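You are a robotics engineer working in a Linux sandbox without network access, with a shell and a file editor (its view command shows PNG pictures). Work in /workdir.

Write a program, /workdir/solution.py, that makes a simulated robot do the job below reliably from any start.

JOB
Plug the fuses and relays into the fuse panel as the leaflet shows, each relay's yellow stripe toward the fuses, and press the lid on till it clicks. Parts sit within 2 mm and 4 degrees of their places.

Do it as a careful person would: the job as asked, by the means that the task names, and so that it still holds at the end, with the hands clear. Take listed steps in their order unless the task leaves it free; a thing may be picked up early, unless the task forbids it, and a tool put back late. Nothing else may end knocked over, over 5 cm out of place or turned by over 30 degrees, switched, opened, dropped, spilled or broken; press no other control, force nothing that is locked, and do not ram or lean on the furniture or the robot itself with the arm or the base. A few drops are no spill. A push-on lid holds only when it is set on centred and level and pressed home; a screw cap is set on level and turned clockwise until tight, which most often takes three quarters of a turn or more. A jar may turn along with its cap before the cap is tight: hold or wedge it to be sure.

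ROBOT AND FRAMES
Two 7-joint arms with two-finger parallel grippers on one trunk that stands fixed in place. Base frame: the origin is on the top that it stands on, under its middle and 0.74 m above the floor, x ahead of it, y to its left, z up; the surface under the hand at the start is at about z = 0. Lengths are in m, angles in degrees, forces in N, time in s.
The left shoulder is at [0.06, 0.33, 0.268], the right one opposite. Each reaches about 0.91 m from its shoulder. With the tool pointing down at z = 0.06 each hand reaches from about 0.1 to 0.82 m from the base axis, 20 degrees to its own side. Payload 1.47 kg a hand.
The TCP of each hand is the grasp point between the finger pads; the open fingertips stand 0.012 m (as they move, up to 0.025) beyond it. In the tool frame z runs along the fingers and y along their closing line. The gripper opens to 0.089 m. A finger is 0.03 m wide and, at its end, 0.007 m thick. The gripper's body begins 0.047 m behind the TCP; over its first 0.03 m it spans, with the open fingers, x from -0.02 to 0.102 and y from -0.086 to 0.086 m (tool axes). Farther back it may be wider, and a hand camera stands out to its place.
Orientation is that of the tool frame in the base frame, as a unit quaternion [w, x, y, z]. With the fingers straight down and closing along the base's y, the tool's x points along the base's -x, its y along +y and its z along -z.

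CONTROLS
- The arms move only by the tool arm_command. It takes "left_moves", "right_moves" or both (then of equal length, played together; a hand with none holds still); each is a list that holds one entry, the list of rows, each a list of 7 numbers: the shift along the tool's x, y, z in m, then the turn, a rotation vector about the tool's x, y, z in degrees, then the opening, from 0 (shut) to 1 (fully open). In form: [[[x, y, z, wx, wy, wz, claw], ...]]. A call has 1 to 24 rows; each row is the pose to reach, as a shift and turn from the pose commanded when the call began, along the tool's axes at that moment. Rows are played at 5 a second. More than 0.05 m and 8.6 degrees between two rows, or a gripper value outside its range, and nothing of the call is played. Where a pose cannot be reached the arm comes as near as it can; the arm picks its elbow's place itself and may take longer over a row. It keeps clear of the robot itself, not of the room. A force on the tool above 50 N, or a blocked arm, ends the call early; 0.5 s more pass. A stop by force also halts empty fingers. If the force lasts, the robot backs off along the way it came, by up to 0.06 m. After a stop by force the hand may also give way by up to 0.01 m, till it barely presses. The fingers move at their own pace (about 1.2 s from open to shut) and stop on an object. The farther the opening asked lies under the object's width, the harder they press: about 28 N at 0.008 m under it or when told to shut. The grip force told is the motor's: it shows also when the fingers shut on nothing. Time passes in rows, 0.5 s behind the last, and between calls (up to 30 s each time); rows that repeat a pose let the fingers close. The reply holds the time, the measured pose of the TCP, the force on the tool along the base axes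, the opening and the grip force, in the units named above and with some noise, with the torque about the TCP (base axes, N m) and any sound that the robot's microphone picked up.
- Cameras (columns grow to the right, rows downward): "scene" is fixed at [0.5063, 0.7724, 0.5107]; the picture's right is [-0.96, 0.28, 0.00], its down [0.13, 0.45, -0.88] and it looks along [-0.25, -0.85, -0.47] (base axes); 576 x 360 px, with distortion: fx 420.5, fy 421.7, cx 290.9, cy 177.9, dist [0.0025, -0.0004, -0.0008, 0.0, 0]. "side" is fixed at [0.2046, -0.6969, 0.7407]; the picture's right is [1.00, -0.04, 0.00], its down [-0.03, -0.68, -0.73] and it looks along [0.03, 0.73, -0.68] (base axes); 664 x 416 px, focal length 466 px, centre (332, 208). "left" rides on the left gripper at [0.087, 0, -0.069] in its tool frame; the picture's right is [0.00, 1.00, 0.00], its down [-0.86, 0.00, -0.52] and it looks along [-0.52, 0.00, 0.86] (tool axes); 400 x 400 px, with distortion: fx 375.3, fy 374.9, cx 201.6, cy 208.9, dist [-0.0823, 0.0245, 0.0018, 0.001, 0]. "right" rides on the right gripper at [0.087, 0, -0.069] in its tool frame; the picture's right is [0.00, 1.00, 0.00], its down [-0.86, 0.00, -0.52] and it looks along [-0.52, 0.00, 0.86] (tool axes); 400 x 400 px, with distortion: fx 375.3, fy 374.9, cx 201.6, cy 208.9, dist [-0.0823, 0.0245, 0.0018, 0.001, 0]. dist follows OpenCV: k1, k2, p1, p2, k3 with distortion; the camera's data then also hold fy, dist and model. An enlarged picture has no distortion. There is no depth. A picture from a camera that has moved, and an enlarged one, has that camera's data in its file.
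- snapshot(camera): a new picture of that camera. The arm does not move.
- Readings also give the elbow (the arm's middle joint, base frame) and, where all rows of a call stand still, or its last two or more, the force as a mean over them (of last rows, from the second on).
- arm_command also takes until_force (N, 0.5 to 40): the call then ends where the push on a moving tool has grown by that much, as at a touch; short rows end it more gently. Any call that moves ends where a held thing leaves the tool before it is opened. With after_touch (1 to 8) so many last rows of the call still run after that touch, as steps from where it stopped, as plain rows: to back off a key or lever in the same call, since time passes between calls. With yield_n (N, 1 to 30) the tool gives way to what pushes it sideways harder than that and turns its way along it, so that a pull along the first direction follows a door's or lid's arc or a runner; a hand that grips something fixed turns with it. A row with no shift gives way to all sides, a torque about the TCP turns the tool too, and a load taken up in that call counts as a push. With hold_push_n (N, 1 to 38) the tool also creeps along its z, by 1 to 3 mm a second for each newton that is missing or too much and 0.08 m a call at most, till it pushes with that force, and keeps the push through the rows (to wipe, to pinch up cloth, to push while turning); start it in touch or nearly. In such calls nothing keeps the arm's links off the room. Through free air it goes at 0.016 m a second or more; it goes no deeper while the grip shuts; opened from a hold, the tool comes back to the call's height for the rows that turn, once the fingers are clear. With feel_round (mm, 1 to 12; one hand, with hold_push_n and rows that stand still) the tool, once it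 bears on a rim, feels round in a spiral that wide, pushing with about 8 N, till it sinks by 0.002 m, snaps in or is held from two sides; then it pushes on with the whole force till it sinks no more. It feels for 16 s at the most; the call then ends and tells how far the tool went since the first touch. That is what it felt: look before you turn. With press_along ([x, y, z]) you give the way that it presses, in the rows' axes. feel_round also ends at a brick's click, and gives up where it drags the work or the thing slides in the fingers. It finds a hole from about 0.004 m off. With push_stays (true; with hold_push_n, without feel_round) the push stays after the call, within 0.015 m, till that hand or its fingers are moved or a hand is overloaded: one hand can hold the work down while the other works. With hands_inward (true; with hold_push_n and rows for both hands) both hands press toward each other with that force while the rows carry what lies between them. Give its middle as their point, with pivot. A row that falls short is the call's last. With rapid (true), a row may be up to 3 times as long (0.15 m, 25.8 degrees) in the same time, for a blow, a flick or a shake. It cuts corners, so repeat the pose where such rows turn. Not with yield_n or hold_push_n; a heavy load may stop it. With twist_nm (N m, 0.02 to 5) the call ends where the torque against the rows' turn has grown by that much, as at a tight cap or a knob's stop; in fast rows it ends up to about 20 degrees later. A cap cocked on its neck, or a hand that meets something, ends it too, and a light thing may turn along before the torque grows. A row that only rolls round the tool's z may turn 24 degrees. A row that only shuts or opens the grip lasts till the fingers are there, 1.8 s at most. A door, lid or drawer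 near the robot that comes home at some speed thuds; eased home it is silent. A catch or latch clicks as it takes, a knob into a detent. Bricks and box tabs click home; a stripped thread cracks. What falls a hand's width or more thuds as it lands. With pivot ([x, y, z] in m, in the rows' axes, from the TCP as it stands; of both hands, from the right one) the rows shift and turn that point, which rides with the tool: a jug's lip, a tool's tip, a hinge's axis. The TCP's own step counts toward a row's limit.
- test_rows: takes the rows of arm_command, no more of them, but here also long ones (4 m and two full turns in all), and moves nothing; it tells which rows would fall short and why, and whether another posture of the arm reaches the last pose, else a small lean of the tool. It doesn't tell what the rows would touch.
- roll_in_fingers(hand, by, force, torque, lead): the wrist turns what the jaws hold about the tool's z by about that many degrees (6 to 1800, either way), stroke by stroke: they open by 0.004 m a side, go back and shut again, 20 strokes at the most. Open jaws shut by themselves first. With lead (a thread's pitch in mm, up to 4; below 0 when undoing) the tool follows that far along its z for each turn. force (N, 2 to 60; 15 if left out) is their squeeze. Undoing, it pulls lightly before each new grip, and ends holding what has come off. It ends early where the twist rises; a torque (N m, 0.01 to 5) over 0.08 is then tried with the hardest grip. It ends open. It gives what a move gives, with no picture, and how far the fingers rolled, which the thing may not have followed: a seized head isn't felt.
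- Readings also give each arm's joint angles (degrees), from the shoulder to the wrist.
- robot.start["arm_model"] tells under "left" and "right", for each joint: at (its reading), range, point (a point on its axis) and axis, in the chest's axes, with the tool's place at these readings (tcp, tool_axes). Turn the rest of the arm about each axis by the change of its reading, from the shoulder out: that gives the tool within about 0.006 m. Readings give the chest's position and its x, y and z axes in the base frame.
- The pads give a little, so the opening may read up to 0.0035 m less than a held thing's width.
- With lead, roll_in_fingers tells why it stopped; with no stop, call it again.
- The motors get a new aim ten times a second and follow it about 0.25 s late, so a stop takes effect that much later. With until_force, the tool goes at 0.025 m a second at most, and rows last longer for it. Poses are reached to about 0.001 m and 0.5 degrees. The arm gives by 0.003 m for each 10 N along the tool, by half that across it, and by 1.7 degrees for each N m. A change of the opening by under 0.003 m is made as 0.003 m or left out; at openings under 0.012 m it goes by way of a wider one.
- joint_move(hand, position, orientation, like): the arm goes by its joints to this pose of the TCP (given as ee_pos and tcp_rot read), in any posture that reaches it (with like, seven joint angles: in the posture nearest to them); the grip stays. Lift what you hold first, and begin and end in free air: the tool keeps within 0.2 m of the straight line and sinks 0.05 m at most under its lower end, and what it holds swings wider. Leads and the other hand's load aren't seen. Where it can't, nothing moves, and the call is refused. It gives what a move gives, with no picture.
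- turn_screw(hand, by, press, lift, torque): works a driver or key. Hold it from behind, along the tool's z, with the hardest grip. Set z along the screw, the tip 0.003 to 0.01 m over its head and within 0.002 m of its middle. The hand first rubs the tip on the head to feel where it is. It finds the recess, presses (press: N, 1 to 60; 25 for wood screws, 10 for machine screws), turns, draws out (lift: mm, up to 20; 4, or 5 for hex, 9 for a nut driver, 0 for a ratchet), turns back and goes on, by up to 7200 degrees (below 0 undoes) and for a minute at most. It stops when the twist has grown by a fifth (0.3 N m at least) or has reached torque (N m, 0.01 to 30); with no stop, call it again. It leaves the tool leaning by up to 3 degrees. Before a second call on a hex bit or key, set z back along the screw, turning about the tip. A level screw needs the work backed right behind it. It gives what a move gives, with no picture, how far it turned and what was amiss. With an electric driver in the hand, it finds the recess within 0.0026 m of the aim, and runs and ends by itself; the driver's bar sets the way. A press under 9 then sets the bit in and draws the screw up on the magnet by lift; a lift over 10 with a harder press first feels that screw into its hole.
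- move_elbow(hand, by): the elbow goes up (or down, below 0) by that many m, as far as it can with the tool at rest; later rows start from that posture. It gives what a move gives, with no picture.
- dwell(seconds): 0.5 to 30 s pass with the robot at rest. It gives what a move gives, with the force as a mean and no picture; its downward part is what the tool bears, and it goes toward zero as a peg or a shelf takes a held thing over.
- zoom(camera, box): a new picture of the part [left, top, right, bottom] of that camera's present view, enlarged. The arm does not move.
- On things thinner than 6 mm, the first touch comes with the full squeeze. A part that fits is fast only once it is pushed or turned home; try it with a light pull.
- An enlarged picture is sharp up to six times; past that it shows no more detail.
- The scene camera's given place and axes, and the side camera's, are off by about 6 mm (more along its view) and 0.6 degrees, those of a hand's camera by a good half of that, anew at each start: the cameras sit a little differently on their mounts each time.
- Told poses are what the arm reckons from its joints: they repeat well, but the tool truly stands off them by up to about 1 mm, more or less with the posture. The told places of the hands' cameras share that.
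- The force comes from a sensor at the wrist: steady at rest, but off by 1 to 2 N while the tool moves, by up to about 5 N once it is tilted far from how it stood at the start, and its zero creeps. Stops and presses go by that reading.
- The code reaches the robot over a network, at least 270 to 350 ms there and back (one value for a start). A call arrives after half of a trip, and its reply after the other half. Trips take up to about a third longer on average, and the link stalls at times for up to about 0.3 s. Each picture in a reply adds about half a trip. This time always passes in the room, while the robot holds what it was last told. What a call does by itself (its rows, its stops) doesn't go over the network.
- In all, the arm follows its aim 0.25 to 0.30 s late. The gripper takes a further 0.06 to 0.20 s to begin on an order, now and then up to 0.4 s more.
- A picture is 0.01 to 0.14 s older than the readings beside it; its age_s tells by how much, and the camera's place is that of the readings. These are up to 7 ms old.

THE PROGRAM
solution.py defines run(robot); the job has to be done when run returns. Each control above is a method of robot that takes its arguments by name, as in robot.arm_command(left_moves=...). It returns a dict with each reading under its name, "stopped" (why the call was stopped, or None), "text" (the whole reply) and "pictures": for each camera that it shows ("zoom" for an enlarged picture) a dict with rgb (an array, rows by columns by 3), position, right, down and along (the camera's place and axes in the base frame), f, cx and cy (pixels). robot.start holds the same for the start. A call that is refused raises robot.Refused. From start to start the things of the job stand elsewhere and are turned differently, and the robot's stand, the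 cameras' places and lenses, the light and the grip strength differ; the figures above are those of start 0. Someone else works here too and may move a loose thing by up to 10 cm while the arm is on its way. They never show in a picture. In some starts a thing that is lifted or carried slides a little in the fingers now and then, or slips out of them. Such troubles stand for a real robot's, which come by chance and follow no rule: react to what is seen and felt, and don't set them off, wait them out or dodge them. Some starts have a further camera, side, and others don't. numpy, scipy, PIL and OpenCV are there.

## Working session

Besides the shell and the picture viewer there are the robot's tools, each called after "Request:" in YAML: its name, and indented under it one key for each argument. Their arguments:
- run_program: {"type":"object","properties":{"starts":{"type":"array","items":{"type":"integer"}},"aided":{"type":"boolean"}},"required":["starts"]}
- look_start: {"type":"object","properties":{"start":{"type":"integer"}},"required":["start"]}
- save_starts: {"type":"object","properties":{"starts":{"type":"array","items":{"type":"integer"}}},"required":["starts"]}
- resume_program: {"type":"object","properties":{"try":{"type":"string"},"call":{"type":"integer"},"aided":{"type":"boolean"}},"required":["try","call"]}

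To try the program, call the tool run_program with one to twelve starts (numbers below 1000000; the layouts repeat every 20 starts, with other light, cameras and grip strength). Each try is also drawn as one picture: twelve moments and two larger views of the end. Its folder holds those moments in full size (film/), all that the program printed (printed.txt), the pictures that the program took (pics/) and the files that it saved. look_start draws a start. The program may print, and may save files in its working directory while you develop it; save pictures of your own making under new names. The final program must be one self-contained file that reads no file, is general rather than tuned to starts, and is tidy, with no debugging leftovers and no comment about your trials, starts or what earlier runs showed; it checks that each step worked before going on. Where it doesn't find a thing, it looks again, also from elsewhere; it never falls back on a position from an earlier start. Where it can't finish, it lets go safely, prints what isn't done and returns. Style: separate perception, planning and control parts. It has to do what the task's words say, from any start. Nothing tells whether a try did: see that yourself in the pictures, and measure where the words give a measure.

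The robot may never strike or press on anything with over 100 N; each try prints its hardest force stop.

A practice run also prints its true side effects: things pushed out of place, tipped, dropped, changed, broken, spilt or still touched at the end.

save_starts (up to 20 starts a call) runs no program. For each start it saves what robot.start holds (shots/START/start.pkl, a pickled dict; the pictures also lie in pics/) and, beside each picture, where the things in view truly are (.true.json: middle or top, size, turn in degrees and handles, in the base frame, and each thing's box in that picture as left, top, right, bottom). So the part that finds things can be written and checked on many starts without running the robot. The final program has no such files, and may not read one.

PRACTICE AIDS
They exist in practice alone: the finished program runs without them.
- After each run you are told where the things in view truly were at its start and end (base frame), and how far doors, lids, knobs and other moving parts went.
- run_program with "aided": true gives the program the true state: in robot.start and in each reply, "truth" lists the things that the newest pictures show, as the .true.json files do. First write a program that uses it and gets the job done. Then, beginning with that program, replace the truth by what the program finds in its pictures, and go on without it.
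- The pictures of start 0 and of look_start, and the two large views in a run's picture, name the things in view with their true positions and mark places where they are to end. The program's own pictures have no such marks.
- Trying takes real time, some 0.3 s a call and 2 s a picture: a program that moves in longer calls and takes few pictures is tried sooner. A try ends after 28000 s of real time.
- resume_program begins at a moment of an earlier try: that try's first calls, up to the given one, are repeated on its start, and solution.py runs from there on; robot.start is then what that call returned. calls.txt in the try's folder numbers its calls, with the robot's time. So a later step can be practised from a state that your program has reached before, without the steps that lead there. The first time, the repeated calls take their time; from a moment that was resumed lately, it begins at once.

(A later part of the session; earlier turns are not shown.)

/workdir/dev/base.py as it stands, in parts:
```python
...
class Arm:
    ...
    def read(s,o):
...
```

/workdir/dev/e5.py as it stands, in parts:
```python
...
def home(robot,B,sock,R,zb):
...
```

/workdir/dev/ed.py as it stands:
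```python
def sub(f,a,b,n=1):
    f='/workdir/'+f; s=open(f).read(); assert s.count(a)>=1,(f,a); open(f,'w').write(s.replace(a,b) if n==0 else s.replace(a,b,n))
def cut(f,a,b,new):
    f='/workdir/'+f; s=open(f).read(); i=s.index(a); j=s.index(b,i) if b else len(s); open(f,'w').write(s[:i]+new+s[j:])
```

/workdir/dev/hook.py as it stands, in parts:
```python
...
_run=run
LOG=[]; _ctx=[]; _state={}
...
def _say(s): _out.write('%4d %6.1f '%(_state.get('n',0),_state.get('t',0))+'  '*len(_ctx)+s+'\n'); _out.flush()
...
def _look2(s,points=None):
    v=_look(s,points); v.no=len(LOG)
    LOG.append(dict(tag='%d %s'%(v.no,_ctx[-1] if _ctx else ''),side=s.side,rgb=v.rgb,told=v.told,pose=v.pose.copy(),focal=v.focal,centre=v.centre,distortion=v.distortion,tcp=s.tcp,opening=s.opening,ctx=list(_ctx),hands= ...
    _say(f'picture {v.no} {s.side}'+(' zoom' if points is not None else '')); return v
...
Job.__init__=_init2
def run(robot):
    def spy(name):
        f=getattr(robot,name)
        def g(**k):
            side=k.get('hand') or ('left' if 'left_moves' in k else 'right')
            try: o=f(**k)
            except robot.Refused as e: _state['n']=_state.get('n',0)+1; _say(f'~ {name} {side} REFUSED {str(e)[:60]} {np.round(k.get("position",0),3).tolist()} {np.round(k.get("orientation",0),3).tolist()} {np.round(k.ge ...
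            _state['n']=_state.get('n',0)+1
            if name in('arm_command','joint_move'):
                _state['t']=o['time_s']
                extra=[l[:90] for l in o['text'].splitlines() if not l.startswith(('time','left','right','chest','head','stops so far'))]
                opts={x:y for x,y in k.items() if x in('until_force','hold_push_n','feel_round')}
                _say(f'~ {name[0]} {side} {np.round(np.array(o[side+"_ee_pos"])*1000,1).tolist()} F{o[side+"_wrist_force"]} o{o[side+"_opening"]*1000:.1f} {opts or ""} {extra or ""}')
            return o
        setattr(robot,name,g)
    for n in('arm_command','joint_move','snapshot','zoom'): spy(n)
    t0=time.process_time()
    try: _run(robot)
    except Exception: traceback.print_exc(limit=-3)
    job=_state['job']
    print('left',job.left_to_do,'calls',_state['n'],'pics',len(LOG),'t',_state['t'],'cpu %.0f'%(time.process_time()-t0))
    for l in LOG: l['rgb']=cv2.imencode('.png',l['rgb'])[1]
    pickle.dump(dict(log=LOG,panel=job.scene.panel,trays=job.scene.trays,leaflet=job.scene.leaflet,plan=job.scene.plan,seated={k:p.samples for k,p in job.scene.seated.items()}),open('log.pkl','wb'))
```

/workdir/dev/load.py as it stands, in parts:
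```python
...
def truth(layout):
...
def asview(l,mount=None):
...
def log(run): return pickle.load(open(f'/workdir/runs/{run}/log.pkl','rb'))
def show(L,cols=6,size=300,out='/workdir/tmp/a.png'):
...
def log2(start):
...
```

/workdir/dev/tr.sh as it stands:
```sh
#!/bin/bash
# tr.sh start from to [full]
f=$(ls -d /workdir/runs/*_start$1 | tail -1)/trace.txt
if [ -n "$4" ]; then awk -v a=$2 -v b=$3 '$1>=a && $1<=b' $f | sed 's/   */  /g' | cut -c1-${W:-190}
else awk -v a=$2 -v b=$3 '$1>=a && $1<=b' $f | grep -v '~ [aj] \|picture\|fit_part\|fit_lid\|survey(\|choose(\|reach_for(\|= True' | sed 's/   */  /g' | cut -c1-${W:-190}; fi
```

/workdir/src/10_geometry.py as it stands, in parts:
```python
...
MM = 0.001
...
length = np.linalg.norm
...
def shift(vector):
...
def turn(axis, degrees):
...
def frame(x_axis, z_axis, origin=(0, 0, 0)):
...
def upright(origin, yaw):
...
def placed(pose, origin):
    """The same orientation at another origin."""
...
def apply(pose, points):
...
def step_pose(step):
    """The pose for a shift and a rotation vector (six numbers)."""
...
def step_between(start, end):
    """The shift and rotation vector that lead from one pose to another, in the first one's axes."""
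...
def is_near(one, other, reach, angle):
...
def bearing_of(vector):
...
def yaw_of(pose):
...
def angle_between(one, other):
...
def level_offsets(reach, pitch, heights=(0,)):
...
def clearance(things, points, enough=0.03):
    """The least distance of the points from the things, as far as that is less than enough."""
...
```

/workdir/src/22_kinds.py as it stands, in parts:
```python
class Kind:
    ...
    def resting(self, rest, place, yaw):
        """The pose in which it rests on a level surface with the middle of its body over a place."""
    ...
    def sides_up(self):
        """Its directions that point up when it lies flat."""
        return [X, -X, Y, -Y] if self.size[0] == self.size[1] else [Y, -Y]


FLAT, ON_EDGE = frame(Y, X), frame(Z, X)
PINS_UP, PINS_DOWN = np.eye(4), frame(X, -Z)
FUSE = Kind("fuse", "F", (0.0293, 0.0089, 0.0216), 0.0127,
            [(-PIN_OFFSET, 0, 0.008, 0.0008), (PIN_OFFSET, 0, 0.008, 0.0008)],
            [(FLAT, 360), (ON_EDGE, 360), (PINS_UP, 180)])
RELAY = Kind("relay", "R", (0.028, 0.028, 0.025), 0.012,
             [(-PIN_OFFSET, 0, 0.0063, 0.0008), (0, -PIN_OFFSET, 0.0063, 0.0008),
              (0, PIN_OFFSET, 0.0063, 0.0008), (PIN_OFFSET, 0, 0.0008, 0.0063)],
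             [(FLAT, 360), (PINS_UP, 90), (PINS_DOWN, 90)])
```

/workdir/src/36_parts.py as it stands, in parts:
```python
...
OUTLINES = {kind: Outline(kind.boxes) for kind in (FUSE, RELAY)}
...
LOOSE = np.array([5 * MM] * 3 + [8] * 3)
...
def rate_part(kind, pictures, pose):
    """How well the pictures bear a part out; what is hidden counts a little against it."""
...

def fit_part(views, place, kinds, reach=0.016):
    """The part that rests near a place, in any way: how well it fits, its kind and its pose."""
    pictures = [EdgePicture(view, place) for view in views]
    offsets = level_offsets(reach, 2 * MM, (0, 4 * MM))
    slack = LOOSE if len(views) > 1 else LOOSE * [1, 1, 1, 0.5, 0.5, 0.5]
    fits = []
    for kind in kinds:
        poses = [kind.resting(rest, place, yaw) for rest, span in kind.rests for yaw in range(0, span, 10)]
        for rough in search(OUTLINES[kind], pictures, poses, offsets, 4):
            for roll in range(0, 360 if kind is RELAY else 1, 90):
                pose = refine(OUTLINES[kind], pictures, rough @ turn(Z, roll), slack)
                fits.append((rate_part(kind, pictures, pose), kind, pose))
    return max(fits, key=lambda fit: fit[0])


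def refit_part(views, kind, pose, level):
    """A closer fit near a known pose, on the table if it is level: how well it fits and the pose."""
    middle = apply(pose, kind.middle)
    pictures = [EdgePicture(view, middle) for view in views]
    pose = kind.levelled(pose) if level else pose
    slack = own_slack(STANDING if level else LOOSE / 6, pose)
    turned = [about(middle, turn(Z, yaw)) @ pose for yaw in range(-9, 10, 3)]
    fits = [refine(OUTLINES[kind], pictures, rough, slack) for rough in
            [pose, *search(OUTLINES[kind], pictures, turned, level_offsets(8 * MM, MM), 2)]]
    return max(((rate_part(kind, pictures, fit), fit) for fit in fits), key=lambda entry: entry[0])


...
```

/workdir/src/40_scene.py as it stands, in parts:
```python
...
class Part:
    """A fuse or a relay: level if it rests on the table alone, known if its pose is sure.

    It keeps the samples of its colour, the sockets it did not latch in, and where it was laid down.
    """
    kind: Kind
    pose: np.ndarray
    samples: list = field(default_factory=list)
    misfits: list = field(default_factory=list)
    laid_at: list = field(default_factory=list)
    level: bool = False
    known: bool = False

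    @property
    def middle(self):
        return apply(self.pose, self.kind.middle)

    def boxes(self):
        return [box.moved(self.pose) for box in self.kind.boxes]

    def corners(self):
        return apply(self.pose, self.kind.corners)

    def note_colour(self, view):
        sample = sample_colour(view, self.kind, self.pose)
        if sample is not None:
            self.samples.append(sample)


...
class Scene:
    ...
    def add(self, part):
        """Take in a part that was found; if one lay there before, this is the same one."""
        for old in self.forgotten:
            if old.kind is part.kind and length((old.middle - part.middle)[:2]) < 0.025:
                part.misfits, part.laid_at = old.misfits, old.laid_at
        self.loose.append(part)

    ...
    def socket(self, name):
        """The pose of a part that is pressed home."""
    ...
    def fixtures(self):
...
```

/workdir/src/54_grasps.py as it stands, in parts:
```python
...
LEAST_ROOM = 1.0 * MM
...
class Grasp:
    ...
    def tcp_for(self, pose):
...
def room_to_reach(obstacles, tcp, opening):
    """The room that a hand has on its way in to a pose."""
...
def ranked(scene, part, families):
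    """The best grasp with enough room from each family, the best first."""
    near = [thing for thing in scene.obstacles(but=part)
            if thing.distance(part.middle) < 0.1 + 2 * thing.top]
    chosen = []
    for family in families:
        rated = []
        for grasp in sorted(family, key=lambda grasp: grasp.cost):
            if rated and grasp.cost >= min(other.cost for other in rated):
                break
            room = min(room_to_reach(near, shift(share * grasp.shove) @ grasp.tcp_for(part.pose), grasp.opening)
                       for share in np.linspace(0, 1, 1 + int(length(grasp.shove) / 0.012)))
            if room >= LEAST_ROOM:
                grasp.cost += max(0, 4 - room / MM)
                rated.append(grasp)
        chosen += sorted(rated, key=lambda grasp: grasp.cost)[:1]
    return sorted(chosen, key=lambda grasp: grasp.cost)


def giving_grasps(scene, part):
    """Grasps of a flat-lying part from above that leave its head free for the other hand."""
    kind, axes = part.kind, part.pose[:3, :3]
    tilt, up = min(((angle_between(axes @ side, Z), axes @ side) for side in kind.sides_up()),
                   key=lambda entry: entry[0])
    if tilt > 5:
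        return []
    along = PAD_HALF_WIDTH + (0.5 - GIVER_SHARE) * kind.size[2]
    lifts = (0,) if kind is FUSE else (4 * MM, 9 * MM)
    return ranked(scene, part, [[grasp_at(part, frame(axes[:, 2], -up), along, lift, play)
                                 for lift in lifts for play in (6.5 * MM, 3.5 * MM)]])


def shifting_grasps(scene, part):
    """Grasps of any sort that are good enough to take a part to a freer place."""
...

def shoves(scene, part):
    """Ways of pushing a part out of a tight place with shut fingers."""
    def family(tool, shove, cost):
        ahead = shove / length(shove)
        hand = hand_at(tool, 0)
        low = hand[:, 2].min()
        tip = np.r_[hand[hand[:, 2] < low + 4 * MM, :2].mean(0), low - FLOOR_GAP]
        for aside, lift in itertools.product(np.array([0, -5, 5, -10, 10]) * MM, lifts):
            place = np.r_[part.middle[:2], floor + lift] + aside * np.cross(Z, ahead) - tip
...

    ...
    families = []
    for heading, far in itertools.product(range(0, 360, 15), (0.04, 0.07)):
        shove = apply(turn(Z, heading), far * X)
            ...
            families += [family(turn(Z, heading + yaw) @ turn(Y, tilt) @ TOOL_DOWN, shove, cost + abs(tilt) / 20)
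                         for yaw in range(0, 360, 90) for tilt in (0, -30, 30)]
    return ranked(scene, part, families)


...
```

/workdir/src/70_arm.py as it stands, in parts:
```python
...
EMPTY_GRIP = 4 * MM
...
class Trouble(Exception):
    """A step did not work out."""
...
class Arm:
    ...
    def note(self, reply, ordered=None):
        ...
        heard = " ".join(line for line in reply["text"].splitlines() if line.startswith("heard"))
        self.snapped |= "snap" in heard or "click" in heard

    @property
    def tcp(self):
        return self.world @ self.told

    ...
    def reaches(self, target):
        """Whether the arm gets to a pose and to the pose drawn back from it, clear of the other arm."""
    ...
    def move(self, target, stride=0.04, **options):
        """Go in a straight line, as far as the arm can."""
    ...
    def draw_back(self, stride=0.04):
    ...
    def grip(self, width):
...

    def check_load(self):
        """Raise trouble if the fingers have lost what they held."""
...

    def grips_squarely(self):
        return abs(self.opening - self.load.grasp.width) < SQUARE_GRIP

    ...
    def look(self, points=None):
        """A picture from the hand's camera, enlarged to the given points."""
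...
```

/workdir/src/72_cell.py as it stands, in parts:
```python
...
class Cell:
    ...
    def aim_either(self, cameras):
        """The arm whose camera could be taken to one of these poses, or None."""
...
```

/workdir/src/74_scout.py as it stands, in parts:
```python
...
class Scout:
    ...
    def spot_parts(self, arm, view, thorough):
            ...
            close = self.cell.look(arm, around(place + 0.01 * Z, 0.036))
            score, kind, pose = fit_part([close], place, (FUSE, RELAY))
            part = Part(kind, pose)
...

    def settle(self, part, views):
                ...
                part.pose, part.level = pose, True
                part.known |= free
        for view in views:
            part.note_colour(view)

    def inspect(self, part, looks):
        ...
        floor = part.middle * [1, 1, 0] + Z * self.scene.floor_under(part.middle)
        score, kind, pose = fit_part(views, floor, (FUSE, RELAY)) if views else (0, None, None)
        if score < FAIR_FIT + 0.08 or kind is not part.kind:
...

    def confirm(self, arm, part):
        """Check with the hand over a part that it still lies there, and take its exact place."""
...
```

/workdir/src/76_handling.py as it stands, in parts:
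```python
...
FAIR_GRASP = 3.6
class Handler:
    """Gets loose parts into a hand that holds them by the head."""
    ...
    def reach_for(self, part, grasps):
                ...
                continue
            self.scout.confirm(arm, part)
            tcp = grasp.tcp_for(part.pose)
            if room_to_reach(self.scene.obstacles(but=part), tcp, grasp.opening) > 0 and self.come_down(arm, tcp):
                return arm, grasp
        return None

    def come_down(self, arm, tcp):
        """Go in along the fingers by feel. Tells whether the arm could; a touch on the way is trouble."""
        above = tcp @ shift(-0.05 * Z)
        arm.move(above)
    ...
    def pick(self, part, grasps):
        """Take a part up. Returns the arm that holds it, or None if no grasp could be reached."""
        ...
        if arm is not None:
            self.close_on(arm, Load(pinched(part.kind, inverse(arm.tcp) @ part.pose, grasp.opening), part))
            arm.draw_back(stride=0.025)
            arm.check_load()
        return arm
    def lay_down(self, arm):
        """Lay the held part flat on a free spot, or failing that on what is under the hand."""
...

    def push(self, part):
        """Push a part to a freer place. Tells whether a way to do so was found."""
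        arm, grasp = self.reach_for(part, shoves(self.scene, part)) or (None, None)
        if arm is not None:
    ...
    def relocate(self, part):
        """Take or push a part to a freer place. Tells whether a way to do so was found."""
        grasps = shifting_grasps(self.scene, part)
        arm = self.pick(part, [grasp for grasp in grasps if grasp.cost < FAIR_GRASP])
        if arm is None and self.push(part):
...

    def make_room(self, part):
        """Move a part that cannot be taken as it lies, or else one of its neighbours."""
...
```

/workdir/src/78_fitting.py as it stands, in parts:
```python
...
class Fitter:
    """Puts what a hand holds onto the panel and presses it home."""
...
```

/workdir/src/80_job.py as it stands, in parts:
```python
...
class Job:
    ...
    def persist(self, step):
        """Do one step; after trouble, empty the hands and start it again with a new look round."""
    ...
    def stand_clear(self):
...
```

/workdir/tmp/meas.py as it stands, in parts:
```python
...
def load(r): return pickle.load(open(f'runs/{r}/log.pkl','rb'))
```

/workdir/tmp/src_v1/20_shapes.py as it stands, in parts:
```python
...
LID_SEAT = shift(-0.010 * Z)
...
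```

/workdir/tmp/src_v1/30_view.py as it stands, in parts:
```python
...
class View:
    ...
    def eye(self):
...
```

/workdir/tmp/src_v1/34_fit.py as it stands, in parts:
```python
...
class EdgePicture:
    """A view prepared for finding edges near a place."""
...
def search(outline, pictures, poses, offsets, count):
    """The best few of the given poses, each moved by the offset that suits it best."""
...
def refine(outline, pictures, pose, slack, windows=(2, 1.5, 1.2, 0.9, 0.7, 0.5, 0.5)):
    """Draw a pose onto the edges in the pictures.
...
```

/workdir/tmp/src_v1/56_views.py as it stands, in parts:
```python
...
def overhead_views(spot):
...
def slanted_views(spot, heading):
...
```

```bash
cd /workdir && python3 - <<'E'
import glob,re
# when do slips show, relative to the last grip?
for r in sorted(glob.glob('runs/01[567]_start*')):
    try: L=open(r+'/trace.txt').read().splitlines()
    except: continue
    for i,l in enumerate(L):
        if 'is not in the' in l and 'is not in the' not in L[i-1]:
            S=[m for m in L[max(0,i-16):i] if '~ ' in m][-5:]
            print(r[5:], l.split('!!')[1][:40], ' | '.join(m.split()[1]+' '+m.split('~ ')[1][:3]+' z'+re.search(r', ([\d.]+)\] F',m).group(1)+' o'+re.search(r' o([\d.]+)',m).group(1) for m in S if 'REFUSED' not in m))
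E
```

```text
015_start44  pick: the relay is not in the right han 550.0 a r z102.1 o40.5 | 551.8 a r z76.3 o40.5 | 555.4 a r z25.9 o40.5 | 557.1 a r z26.0 o27.9 | 559.3 a r z180.6 o0.0
015_start44  pick: the relay is not in the right han 928.5 a r z101.3 o40.1 | 930.3 a r z76.6 o40.1 | 933.8 a r z26.6 o40.1 | 935.5 a r z26.8 o27.9 | 937.8 a r z179.9 o0.0
016_start47  close_lid: the lid is not in the right  1185.9 a r z181.0 o33.5 | 1187.1 a r z120.5 o33.5 | 1190.5 a r z69.9 o33.5 | 1192.2 a r z70.0 o12.0 | 1194.0 a r z150.8 o0.0
017_start51  lay_down: the fuse is not in the left h 765.7 a l z179.4 o29.3 | 768.5 j l z177.8 o0.0 | 770.1 j l z279.8 o0.0 | 772.1 j l z178.9 o0.0 | 773.6 a l z71.8 o0.0
017_start51  pick: the fuse is not in the left hand 1148.5 a l z100.2 o45.6 | 1150.3 a l z74.5 o45.6 | 1153.8 a l z25.2 o45.6 | 1155.3 a l z25.5 o33.4 | 1157.4 a l z156.7 o0.0
017_start51  lay_down: the fuse is not in the left h 1189.0 a l z179.2 o33.4 | 1191.8 j l z179.9 o0.0 | 1194.6 j l z279.1 o0.0 | 1196.2 j l z178.7 o0.0 | 1197.7 a l z70.1 o0.0
017_start56  pick: the relay is not in the left hand 282.2 a l z105.5 o40.3 | 284.0 a l z80.1 o40.3 | 287.4 a l z29.8 o40.3 | 289.1 a l z29.7 o28.2 | 291.2 a l z180.4 o0.0
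017_start56  pick: the fuse is not in the right hand 1086.1 a r z100.3 o42.9 | 1087.8 a r z75.8 o42.9 | 1091.2 a r z24.6 o42.9 | 1092.9 a r z24.7 o29.1 | 1095.4 a r z179.1 o0.0
017_start60  hand_over: the relay is not in the righ 550.6 a r z30.4 o28.0 | 552.7 a r z181.0 o28.0 | 554.4 j r z178.2 o0.0 | 556.9 j r z280.8 o0.0 | 559.4 j r z179.9 o0.0
017_start60  pick: the relay is not in the right han 654.9 a r z101.9 o48.6 | 656.9 a r z76.4 o48.6 | 660.4 a r z26.5 o48.6 | 662.0 a r z26.7 o37.1 | 663.6 a r z114.6 o0.0
017_start60  lay_down: the fuse is not in the left h 997.7 a l z180.3 o29.0 | 1000.6 j l z181.9 o0.0 | 1003.4 j l z279.7 o0.0 | 1006.7 j l z180.5 o0.0 | 1008.1 a l z71.0 o0.0
017_start64  hand_over: the relay is not in the righ 629.8 a r z29.8 o28.1 | 631.8 a r z180.0 o28.1 | 633.8 j r z181.5 o0.0 | 635.5 j r z280.0 o0.0 | 638.0 j r z179.4 o0.0
```

```bash
cd /workdir && cat > tmp/t41.py <<'E'
exec(open('/workdir/dev/load.py').read())
D=log2('017_start64'); L=D['log']
def P(p): s=step_between(np.eye(4),p); return np.round(s[:3]*1000,1),np.round(p[:3,2],2)
for ids in ((69,),(82,),(69,82),(86,82)):
    V=[asview(L[i]) for i in ids]
    for rests in (RELAY.rests,[(PINS_UP,90)]):
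        old=RELAY.rests; RELAY.rests=rests
        s,k,p=fit_part(V,np.array([0.528,-0.18,0]),(RELAY,)); RELAY.rests=old
        print(ids,len(rests),round(s,3),P(p),'confirm',round(refit_part([asview(L[82])],k,p,True)[0],3))
E
python3 tmp/t41.py; W=170 dev/tr.sh 43 262 282 | tail -30
```

```text
(69,) 3 0.873 (array([ 523.3, -187.8,   23.4]), array([-0.02,  0.02,  1.  ])) confirm 0.857
(69,) 1 0.873 (array([ 523.3, -187.8,   23.4]), array([-0.02,  0.02,  1.  ])) confirm 0.857
(82,) 3 0.881 (array([ 523.3, -187.3,   22. ]), array([-0.02, -0.01,  1.  ])) confirm 0.857
(82,) 1 0.881 (array([ 523.3, -187.3,   22. ]), array([-0.02, -0.01,  1.  ])) confirm 0.857
(69, 82) 3 0.873 (array([ 523.9, -188.1,   20.5]), array([-0.01,  0.01,  1.  ])) confirm 0.857
(69, 82) 1 0.874 (array([ 523.8, -188.1,   20.5]), array([-0.01,  0.01,  1.  ])) confirm 0.857
(86, 82) 3 0.872 (array([ 523.6, -187.9,   21.1]), array([-0.01,  0.01,  1.  ])) confirm 0.857
(86, 82) 1 0.873 (array([ 523.6, -187.9,   21.1]), array([-0.01,  0.01,  1.  ])) confirm 0.857
 263  573.6  line_up(left, P[334.5, -219.7, 37.0][180.0, -0.0, 0.0])
 265  573.6  fit_held([v73,v74], relay, P[334.7, -219.7, 122.3][-0.4, 179.7, -0.2], P[0.1, -0.0, 40.2][0.3, -0.0, 180.0]) = [0.71,P[-0.2, 0.8, 37.9][-0.3, 0.0, -180.0]]
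 265  573.6  push_home(left, P[334.2, -220.5, 74.9][0.0, 179.8, 0.0], 0.012)
 273  591.4 persist(F1)
 274  592.6  fetch(F1)
 274  592.6  choose_part(F1) = [fuse@[336, -11, 0],fuse@[442, 58, 4],14.08]
 274  592.6  inspect(fuse@[336, -11, 0])
 280  608.4  choose_part(F1) = [fuse@[337, -12, 5],fuse@[442, 58, 4],14.39]
 280  608.4  = fuse@[337, -12, 5]
 280  608.4  pick(fuse@[337, -12, 5], [])
 280  608.4  make_room(fuse@[337, -12, 5])
 280  608.4  pick(fuse@[337, -12, 5], [])
 280  608.4  push(fuse@[337, -12, 5])
 280  608.4  = False
 280  608.4  pick(fuse@[337, -12, 5], [])
 280  608.4  !! make_room: a fuse is out of reach
 280  608.4  !! fetch: a fuse is out of reach
 280  608.4  recover()
 280  608.4  fetch(F1)
```

```bash
cd /workdir && W=170 dev/tr.sh 43 305 345 | head -24; cat > tmp/t40.py <<'E'
exec(open('/workdir/dev/load.py').read())
D=log2('016_start43'); L=D['log']
print(D['panel'][:3,3], [ (t[:3,3],yaw_of(t)) for t in D['trays']])
I=[l for l in L[75:100] if l['tag'].split()[1] in('inspect','confirm')][:6]
show(I,cols=3,size=330)
E
python3 tmp/t40.py; W=200 dev/tr.sh 43 274 280 full | grep fit_part
```

```text
 307  688.6  confirm(right, fuse@[337, -13, 6])
 308  688.6  come_down(right, P[336.0, -12.8, 30.2][125.0, 97.7, -32.3])
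 310  694.0  = [right,G(c8.3 w35 o41)]
 312  697.9  = right
 312  697.9  lay_down(right)
 317  708.7  choose_part(F1) = [fuse@[190, 26, 4],fuse@[226, 180, 4],13.79]
 317  708.7  inspect(fuse@[190, 26, 4])
 324  726.1  choose_part(F1) = [fuse@[193, 25, 4],fuse@[226, 180, 4],13.96]
 324  726.1  = fuse@[193, 25, 4]
 324  726.1  pick(fuse@[193, 25, 4], [G(c0.3 w29 o42)])
 328  739.3  confirm(left, fuse@[193, 25, 4])
 329  739.3  come_down(left, P[207.2, 19.3, 26.0][177.3, -31.3, 0.1])
 331  744.5  = [left,G(c0.3 w29 o42)]
 333  748.3  = left
 333  748.3  choose_part(F1) = [fuse@[192, 25, 4],fuse@[442, 58, 4],13.33]
 333  748.3  hand_over(left)
 338  755.8  fit_held([v95,v96], fuse, P[300.0, 0.2, 179.9][100.6, 100.9, -41.7], P[-5.9, 0.0, 21.8][-69.4, 69.4, -69.2]) = [0.8771,P[-5.0, -0.2, 20.1][-69.4, 69.4, -69.2
 344  766.7  = right
 344  766.7  = right
 344  766.7  plug(right, F1)
[ 0.311 -0.15   0.037] [(array([ 0.316,  0.064, -0.   ]), np.float64(-0.06658751522111521)), (array([ 0.316, -0.365, -0.   ]), np.float64(0.028441539637164392))]
 280  608.4  fit_part([v75,v76], [0.336, -0.011, 0.0], [fuse,relay]) = [0.9036,fuse,P[331.4, -21.6, 6.2][81.6, -21.8, -24.1]]
```

View /workdir/tmp/a.png

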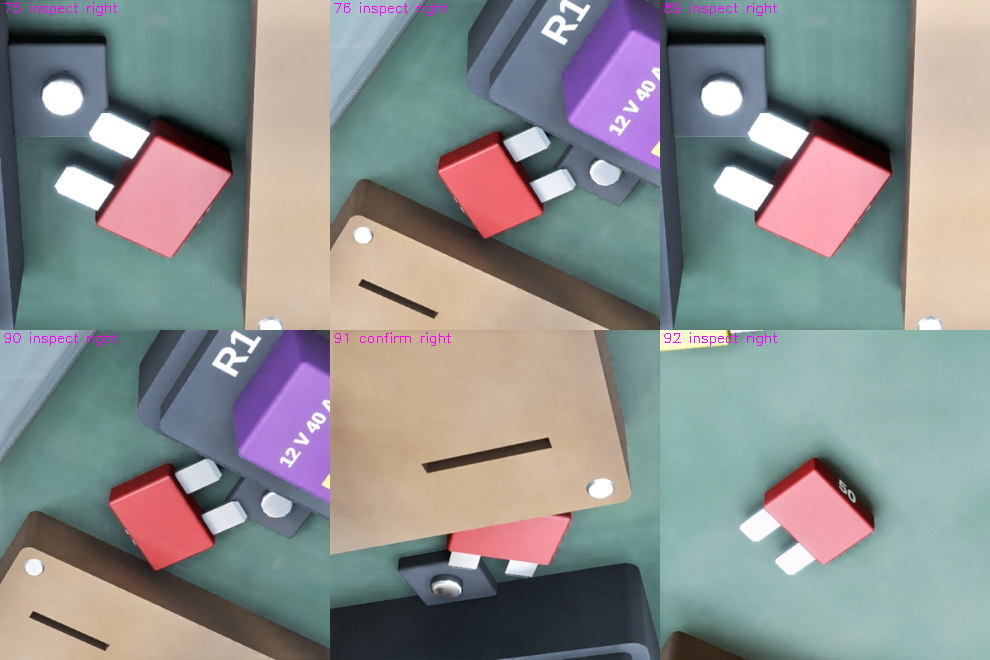

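```bash
cd /workdir && cp -r src tmp/src_v2 && cat > tmp/e1.py <<'E'
exec(open('/workdir/dev/ed.py').read())
# A: loss of load noticed with every reply
sub('src/70_arm.py','''        self.snapped |= "snap" in heard or "click" in heard
''','''        self.snapped |= "snap" in heard or "click" in heard
        if self.load is not None and self.opening < EMPTY_GRIP:
            lost, self.load = self.load, None
            raise Trouble(f"the {lost.name} slipped out of the {self.side} hand")
''')
cut('src/70_arm.py','    def check_load(self):','    def grips_squarely','')
import re
for f in ('74_scout','76_handling','78_fitting'):
    p=f'/workdir/src/{f}.py'; s=open(p).read()
    s=re.sub(r' *(arm|giver)\.check_load\(\)\n','',s); open(p,'w').write(s)
# B: memory of failed approaches
sub('src/40_scene.py','''    It keeps the samples of its colour, the sockets it did not latch in, and where it was laid down.
''','''    It keeps the samples of its colour, the sockets it did not latch in, the places where it was laid
    down, and the poses of the tool in which it could not be taken.
''')
sub('src/40_scene.py','''    laid_at: list = field(default_factory=list)
''','''    laid_at: list = field(default_factory=list)
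    tried: list = field(default_factory=list)
''')
sub('src/40_scene.py','part.misfits, part.laid_at = old.misfits, old.laid_at','part.misfits, part.laid_at, part.tried = old.misfits, old.laid_at, old.tried')
sub('src/54_grasps.py','''    """The best grasp with enough room from each family, the best first."""''','''    """The best new grasp with enough room from each family, the best first.

    Room counts for more with each time that the part could not be taken.
    """''')
sub('src/54_grasps.py','''            room = min(room_to_reach(near, shift(share * grasp.shove) @ grasp.tcp_for(part.pose), grasp.opening)
                       for share in np.linspace(0, 1, 1 + int(length(grasp.shove) / 0.012)))
            if room >= LEAST_ROOM:
                grasp.cost += max(0, 4 - room / MM)
''','''            tcp = grasp.tcp_for(part.pose)
            if any(is_near(tcp, failed, 8 * MM, 12) for failed in part.tried):
                continue
            room = min(room_to_reach(near, shift(share * grasp.shove) @ tcp, grasp.opening)
                       for share in np.linspace(0, 1, 1 + int(length(grasp.shove) / 0.012)))
            if room >= LEAST_ROOM:
                grasp.cost += max(0, 4 - room / MM) * (1 + len(part.tried))
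''')
sub('src/76_handling.py','''            self.scout.confirm(arm, part)
''','''            part.tried.append(grasp.tcp_for(part.pose))
            self.scout.confirm(arm, part)
''')
sub('src/76_handling.py','''grasp.opening), part))
            arm.draw_back(stride=0.025)''','''grasp.opening), part))
            part.tried.clear()
            arm.draw_back(stride=0.025)''')
sub('src/22_kinds.py','''        return [X, -X, Y, -Y] if self.size[0] == self.size[1] else [Y, -Y]
''','''        return [X, -X, Y, -Y] if self.size[0] == self.size[1] else [Y, -Y]

    def flat_side(self, pose):
        """The direction of the side that points up if it lies flat in this pose, or else None."""
        sides = (pose[:3, :3] @ side for side in self.sides_up())
        return next((side for side in sides if angle_between(side, Z) < 5), None)
''')
cut('src/54_grasps.py','    kind, axes = part.kind, part.pose[:3, :3]\n','    along = PAD_HALF','''    kind, up = part.kind, part.kind.flat_side(part.pose)
    if up is None:
        return []
''')
sub('src/54_grasps.py','frame(axes[:, 2], -up)','frame(part.pose[:3, 2], -up)')
sub('src/74_scout.py','part.known |= free\n','part.known |= free and not part.tried and part.kind.flat_side(pose) is not None\n')
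# re-centred search
cut('src/36_parts.py','def fit_part(','def refit_part','''def fit_part(views, place, kinds=(FUSE, RELAY)):
    """The part that rests near a place, in any way: how well it fits, its kind and its pose.

    A fit at the rim of the searched area is searched round once more.
    """
    pictures = [EdgePicture(view, place) for view in views]
    offsets = level_offsets(0.016, 2 * MM, (0, 4 * MM))
    slack = LOOSE if len(views) > 1 else LOOSE * [1, 1, 1, 0.5, 0.5, 0.5]
    fits = []
    for _ in range(2):
        for kind in kinds:
            poses = [kind.resting(rest, place, yaw) for rest, span in kind.rests for yaw in range(0, span, 10)]
            for rough in search(OUTLINES[kind], pictures, poses, offsets, 4):
                for roll in range(0, 360 if kind is RELAY else 1, 90):
                    pose = refine(OUTLINES[kind], pictures, rough @ turn(Z, roll), slack)
                    fits.append((rate_part(kind, pictures, pose), kind, pose))
        score, kind, pose = max(fits, key=lambda fit: fit[0])
        off = (apply(pose, kind.middle) - place) * [1, 1, 0]
        if score < 0.45 or abs(off).max() < 0.012:
            break
        place = place + off
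    return score, kind, pose


''')
sub('src/74_scout.py','fit_part([close], place, (FUSE, RELAY))','fit_part([close], place)')
sub('src/74_scout.py','fit_part(views, floor, (FUSE, RELAY))','fit_part(views, floor)')
E
python3 tmp/e1.py && ./mk.sh && grep -n check_load src/*.py; cat > tmp/t42.py <<'E'
exec(open('/workdir/dev/load.py').read())
D=log2('017_start64'); L=D['log']
s,k,p=fit_part([asview(L[69])],np.array([0.534,-0.167,0])); print(s,p[:3,3],p[:3,2])
E
python3 tmp/t42.py; sed -n 1,60p tmp/t29.py
```

```text
2249 solution.py
0.8812068280254162 [ 0.523 -0.188  0.023] [-0.023  0.016  1.   ]
__name__='x'; exec(open('tmp/t15.py').read())
from collections import Counter
class R:
    class Refused(Exception): pass
def cell_of(r):
    rb=R(); rb.start=pickle.load(open(f'shots/{int(r[-2:])%20}/start.pkl','rb')); job=Job(rb); sc=scene_of(r)
    job.scene.__dict__.update(sc.__dict__); return job
C=Counter()
for r in RUNS:
    job=cell_of(r); sc=job.scene; H=job.handler; base=PANEL_BOXES[0].moved(sc.panel)
    for q in sc.loose:
        if H.is_ready(q): C['ready']+=1; continue
        near=clearance([base],q.corners())<0.025
        out=[]
        for name,s in (('empty',sc),('full',sc.filled())):
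            if name=='empty' and not near: continue
            t=time.time(); S=shifting_grasps(s,q); g=next((g for g in S if any(a.reaches(g.tcp_for(q.pose)) for a in job.cell.arms)),None)
            txt='NONE' if g is None else '%.1f'%g.cost
            if g is None or g.cost>3.6:
                P=shoves(s,q); h=next((g for g in P if any(a.reaches(g.tcp_for(q.pose)) for a in job.cell.arms)),None)
                txt+=' shove '+('NONE' if h is None else '%.1f %s'%(h.cost,np.round(h.shove[:2]*1e3)))
            out.append(f'{name} {txt}')
        C['near' if near else 'far']+=1
        if any('shove' in o for o in out): print(r[-2:],q.kind.name,np.round(q.middle,3),'lean %.0f'%gap_between(q.pose,q.kind.levelled(q.pose))[1],out,flush=True)
print(C)
```

```bash
cd /workdir && cat > tmp/t43.py <<'E'
exec(open('/workdir/dev/load.py').read())
from collections import Counter
class R:
    class Refused(Exception): pass
def job_of(run):
    st=int(run.split('start')[1]); rb=R(); rb.start=pickle.load(open(f'/workdir/shots/{st%20}/start.pkl','rb')); job=Job(rb); sc=job.scene
    D=pickle.load(open(f'/workdir/runs/{run}/log.pkl','rb')); sc.panel,sc.trays,sc.leaflet=D['panel'],D['trays'],D['leaflet']
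    t=[t for t in truth(st) if 'lid' in t['name']][0]
    sc.lid=upright((*t['centre'][:2],0),t['turn_deg']+90 if 'turn_deg' in t else t['yaw_deg']+90)
    for n in ('R1','R2','R3','R4'): sc.seated[n]=Part(RELAY,sc.socket(n))
    return job
def options(job,q):
    sc=job.scene; ok=lambda g:any(a.reaches(g.tcp_for(q.pose)) and a.reaches(shift(g.shove)@g.tcp_for(q.pose)) for a in job.cell.arms)
    if any(map(ok,giving_grasps(sc,q))): return 'give'
    g=next(filter(ok,shifting_grasps(sc,q)),None)
    if g is not None and g.cost<FAIR_GRASP: return 'shift'
    h=next(filter(ok,shoves(sc,q)),None)
    if h is not None: return 'shove%d'%round(length(h.shove)*1000)
    return 'NONE' if g is None else 'poor'
if __name__=='__main__':
    rng=np.random.default_rng(int(sys.argv[1])); C=Counter(); bad=[]
    runs=sorted(os.path.basename(d) for d in glob.glob('/workdir/runs/017_*'))
    for run in runs:
        job=job_of(run); sc=job.scene; n=0
        while n<int(sys.argv[2]):
            kind=(FUSE,RELAY)[rng.random()<0.4]; rest=kind.rests[0 if rng.random()<0.8 else rng.integers(3)][0]
            q=Part(kind,kind.resting(rest,np.array([rng.uniform(0.03,0.56),rng.uniform(-0.45,0.45),0]),rng.uniform(0,360)))
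            c=clearance(sc.fixtures(),apply(q.pose,kind.surface))
            if not 0<c<0.02: continue
            n+=1; sc.loose=[q]; o=options(job,q); C[o]+=1
            if o=='NONE': bad.append((run,kind.name,q.pose)); print(run[-2:],kind.name,np.round(q.middle,3),'rel panel',np.round(q.middle-sc.panel[:3,3],3)[:2],'rel lid',np.round(q.middle-sc.lid[:3,3],3)[:2],np.round(q.pose[:3,2],1),flush=True)
    print(C); pickle.dump(bad,open(f'/workdir/tmp/bad{sys.argv[1]}.pkl','wb'))
E
python3 -c "
exec(open('/workdir/dev/load.py').read()); print([t for t in truth(3) if 'lid' in t['name']][0])"; export OMP_NUM_THREADS=1; (timeout 560 python3 tmp/t43.py 1 14 > tmp/o1.txt 2>&1 &  timeout 560 python3 tmp/t43.py 2 14 > tmp/o2.txt 2>&1; wait); cat tmp/o1.txt tmp/o2.txt
```

```text
{'name': 'fuse panel lid', 'centre': [0.44, -0.092, 0.031], 'size': [0.204, 0.11, 0.061], 'yaw': -95.0, 'tilt': 0, 'foot_top_z': [0.0, 0.061], 'box': [-13, -6, 193, 129]}
Traceback (most recent call last):
  File "/workdir/tmp/t43.py", line 24, in <module>
    job=job_of(run); sc=job.scene; n=0
  File "/workdir/tmp/t43.py", line 9, in job_of
    sc.lid=upright((*t['centre'][:2],0),t['turn_deg']+90 if 'turn_deg' in t else t['yaw_deg']+90)
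                                                                                 ~^^^^^^^^^^^
KeyError: 'yaw_deg'
Traceback (most recent call last):
  File "/workdir/tmp/t43.py", line 24, in <module>
    job=job_of(run); sc=job.scene; n=0
  File "/workdir/tmp/t43.py", line 9, in job_of
    sc.lid=upright((*t['centre'][:2],0),t['turn_deg']+90 if 'turn_deg' in t else t['yaw_deg']+90)
                                                                                 ~^^^^^^^^^^^
KeyError: 'yaw_deg'
```

```bash
cd /workdir && sed -i "s/t\['turn_deg'\]+90 if 'turn_deg' in t else t\['yaw_deg'\]+90/t['yaw']+90/" tmp/t43.py; export OMP_NUM_THREADS=1; (timeout 560 python3 tmp/t43.py 1 14 > tmp/o1.txt 2>&1 &  timeout 560 python3 tmp/t43.py 2 14 > tmp/o2.txt 2>&1; wait); cat tmp/o1.txt tmp/o2.txt
```

```text
51 fuse [ 0.071 -0.01   0.004] rel panel [-0.239 -0.061] rel lid [-0.369 -0.102] [0.2 1.  0. ]
51 fuse [ 0.048 -0.063  0.004] rel panel [-0.262 -0.114] rel lid [-0.392 -0.155] [-0.4 -0.9  0. ]
56 fuse [ 0.049 -0.065  0.004] rel panel [-0.262 -0.015] rel lid [-0.411 -0.085] [-1.   0.1  0. ]
56 fuse [0.044 0.049 0.004] rel panel [-0.266  0.1  ] rel lid [-0.416  0.029] [0.6 0.8 0. ]
59 fuse [ 0.062 -0.034  0.004] rel panel [-0.248 -0.084] rel lid [-0.371 -0.059] [0.6 0.8 0. ]
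53 fuse [0.067 0.004 0.004] rel panel [-0.193  0.052] rel lid [-0.327  0.098] [0.9 0.4 0. ]
61 fuse [ 0.037 -0.049  0.015] rel panel [-0.223  0.001] rel lid [-0.376  0.026] [0.8 0.6 0. ]
Counter({'shift': 122, 'give': 28, 'shove70': 12, 'shove40': 3, 'NONE': 2, 'poor': 1})
```

```bash
cd /workdir && cat > tmp/e2.py <<'E'
exec(open('/workdir/dev/ed.py').read())
sub('src/54_grasps.py','''def shoves(scene, part):
    """Ways of pushing a part out of a tight place with shut fingers."""''','''def shoves(scene, part, distances=(0.04, 0.07), tilts=(0, -30, 30)):
    """Ways of pushing a part out of a tight place with shut fingers."""''')
sub('src/54_grasps.py','range(0, 360, 15), (0.04, 0.07))','range(0, 360, 15), distances)')
sub('src/54_grasps.py','for tilt in (0, -30, 30)]','for tilt in tilts]')
E
python3 tmp/e2.py; cat > tmp/t44.py <<'E'
__name__='x'; exec(open('/workdir/tmp/t43.py').read())
cases=[('017_start51',FUSE,FLAT,(0.071,-0.01),79),('017_start51',FUSE,FLAT,(0.048,-0.063),-114),('017_start56',FUSE,FLAT,(0.049,-0.065),174),('017_start56',FUSE,FLAT,(0.044,0.049),53),('017_start59',FUSE,FLAT,(0.062,-0.034),53),('017_start53',FUSE,FLAT,(0.067,0.004),24),('016_start43',None,None,None,None)]
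for run,kind,rest,xy,b in cases:
    job=job_of(run); sc=job.scene
    if kind is None: q=Part(FUSE,step_pose(np.array([0.3314,-0.0216,0.0062,81.6,-21.8,-24.1])))
    else: q=Part(kind,kind.resting(rest,np.array([*xy,0]),b-bearing_of(rest[:3,2])))
    sc.loose=[q]; ok=lambda g:any(a.reaches(g.tcp_for(q.pose)) and a.reaches(shift(g.shove)@g.tcp_for(q.pose)) for a in job.cell.arms)
    out=[]
    for d,t in (((0.02,),(0,-30,30)),((0.02,0.04),(-45,45,-60,60))):
        t0=time.time(); S=shoves(sc,q,d,t); h=next(filter(ok,S),None)
        out.append((len(S),None if h is None else (round(h.cost,1),np.round(h.shove[:2]*1e3),np.round(h.tcp_for(q.pose)[:3,2],1)),round(time.time()-t0)))
    print(run,xy,out,flush=True)
E
OMP_NUM_THREADS=1 python3 tmp/t44.py
```

```text
017_start51 (0.071, -0.01) [(0, None, 4), (24, (np.float64(5.0), array([20., 35.]), array([-0.7,  0.4, -0.5])), 12)]
017_start51 (0.048, -0.063) [(4, None, 3), (14, (np.float64(7.3), array([14., 14.]), array([ 0.5,  0.5, -0.7])), 9)]
017_start56 (0.049, -0.065) [(2, None, 3), (6, (np.float64(8.4), array([14., 14.]), array([ 0.5,  0.5, -0.7])), 8)]
017_start56 (0.044, 0.049) [(0, None, 3), (4, (np.float64(10.5), array([ 28., -28.]), array([-0.5, -0.5, -0.7])), 9)]
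017_start59 (0.062, -0.034) [(0, None, 3), (10, (np.float64(5.2), array([28., 28.]), array([-0.5,  0.5, -0.7])), 9)]
017_start53 (0.067, 0.004) [(0, None, 4), (4, (np.float64(8.5), array([ 0., 40.]), array([-0.7,  0. , -0.7])), 14)]
016_start43 None [(17, (np.float64(-1.0), array([20.,  0.]), array([-0.,  0., -1.])), 2), (2, (np.float64(1.9), array([19., -5.]), array([-0.2, -0.7, -0.7])), 2)]
```

```bash
cd /workdir && cat > tmp/e3.py <<'E'
exec(open('/workdir/dev/ed.py').read())
sub('src/54_grasps.py','''def shoves(scene, part, distances=(0.04, 0.07), tilts=(0, -30, 30)):
    """Ways of pushing a part out of a tight place with shut fingers."""''','''def shoves(scene, part, distances, tilts):
    """Ways of pushing a part out of a tight place by one of the distances, with shut and tilted fingers."""''')
sub('src/76_handling.py','''    def push(self, part):
''','''    def push(self, part, distances, tilts):
''')
sub('src/76_handling.py','shoves(self.scene, part))','shoves(self.scene, part, distances, tilts))')
cut('src/76_handling.py','        grasps = shifting_grasps(self.scene, part)\n','    def make_room','''        def carry(grasps):
            arm = self.pick(part, grasps)
            if arm is not None:
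                self.lay_down(arm)
            return arm is not None

        found = shifting_grasps(self.scene, part)
        return (carry([grasp for grasp in found if grasp.cost < FAIR_GRASP])
                or self.push(part, (0.04, 0.07), (0, -30, 30))
                or carry([grasp for grasp in found if grasp.cost >= FAIR_GRASP])
                or self.push(part, (0.02, 0.04), (0, -30, 30, 45, 55)))

''')
# state dumps in the hook
sub('dev/hook.py',"def run(robot):\n",'''import io,base64,zlib
class _P(pickle.Pickler):
    def persistent_id(s,o): return 'F' if o is FUSE else 'R' if o is RELAY else 'robot' if o is _state['robot'] else None
    def reducer_override(s,o):
        if isinstance(o,type) and globals().get(o.__name__) is o and o.__module__==Job.__module__: return eval,('__import__("builtins")._G["%s"]'%o.__name__,)
        return NotImplemented
class _U(pickle.Unpickler):
    def persistent_load(s,k): return {'F':FUSE,'R':RELAY,'robot':_state['robot']}[k]
import builtins; builtins._G=globals()
def _dump(job):
    try:
        for a in job.cell.arms: a.picture=dict(a.picture,rgb=np.zeros((400,400,3),np.uint8))
        b=io.BytesIO(); _P(b,2).dump(job); _state.setdefault('dumps',{})[_state['n']]=base64.b64encode(zlib.compress(b.getvalue())).decode()
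    except Exception as e: _say('dump failed %r'%e)
_eh=Job.empty_hands
def _eh2(s):
    if _ctx[-1:]==['persist']: _dump(s); _say('STATE')
    _eh(s)
Job.empty_hands=_eh2
RESUME=None
def _resume(robot):
    job=_U(io.BytesIO(zlib.decompress(base64.b64decode(RESUME)))).load(); _state['arms']=job.cell.arms; _state['job']=job
    try:
        while job.left_to_do:
            job.persist(job.left_to_do[0]); job.left_to_do.pop(0)
    except Trouble as t: print('giving up',t)
    job.stand_clear()
def run(robot):
    _state['robot']=robot
''')
sub('dev/hook.py','try: _run(robot)','try: (_resume if RESUME else _run)(robot)')
sub('dev/hook.py','pickle.dump(dict(log=LOG,','pickle.dump(dict(log=LOG,dumps=_state.get("dumps"),lid=job.scene.lid,')
sub('dev/hook.py',"            if name in('arm_command','joint_move'):\n","            if 'truth' in o and name in('snapshot','zoom'): _state['truth']=o['truth']\n            if name in('arm_command','joint_move'):\n")
sub('dev/hook.py',"LOG.append(dict(tag=","LOG.append(dict(truth=_state.get('truth'),tag=")
E
python3 tmp/e3.py
cat > dev/stress.py <<'E'
ATTEMPTS=14
PART_DROPS,LID_DROPS,CHANCE=6,1,0.5
_S=dict(parts=0,lid=0)
def _rng():
    if 'rng' not in _S: _S['rng']=np.random.default_rng(int(abs(_state['job'].scene.panel[:2,3]).sum()*1e7))
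    return _S['rng']
def _drop(arm):
    _say('FORCED DROP'); print('forced drop at',np.round(arm.tcp[:3,3],3).tolist())
    arm.grip(arm.opening+0.025); arm.grip(0)
_pick=Handler.pick
def _pick2(s,part,grasps):
    arm=_pick(s,part,grasps); r=_rng()
    if arm is not None and _S['parts']<PART_DROPS and r.random()<CHANCE:
        _S['parts']+=1; f=r.uniform(0.1,1)
        p=arm.tcp[:3,3]*(1-f)+f*np.array([0.3,0,0.18])+np.r_[r.normal(0,0.03,2),0]
        arm.move(placed(arm.tcp,p)@turn(Y,r.uniform(-15,15))@turn(X,r.uniform(-15,15))); _drop(arm)
    return arm
Handler.pick=_pick2
_take=Fitter.take_lid
def _take2(s):
    arm=_take(s); r=_rng()
    if _S['lid']<LID_DROPS:
        _S['lid']+=1; home=arm.load.grasp.tcp_for(s.scene.panel@LID_SEAT); high=home[2,3]+0.058; f=r.uniform(0.15,1)
        start=placed(arm.tcp,np.r_[arm.tcp[:2,3],high]); arm.move(start,0.02)
        arm.move(start@step_pose(f*step_between(start,placed(home,np.r_[home[:2,3],high]))),0.02); print('lid share %.2f'%f)
        try: _drop(arm)
        except Trouble:
            spot=s.scene.panel[:3,3]+0.04*X
            for cams in [overhead_views(spot)]+[slanted_views(spot,h) for h in (0,90,-90,180)]:
                a=s.cell.aim_either(cams)
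                if a: _ctx.append('lidlook'); a.look(); _ctx.pop()
            raise
    return arm
Fitter.take_lid=_take2
E
./mk.sh dev/hook.py dev/stress.py
```

```text
2388 solution.py
```

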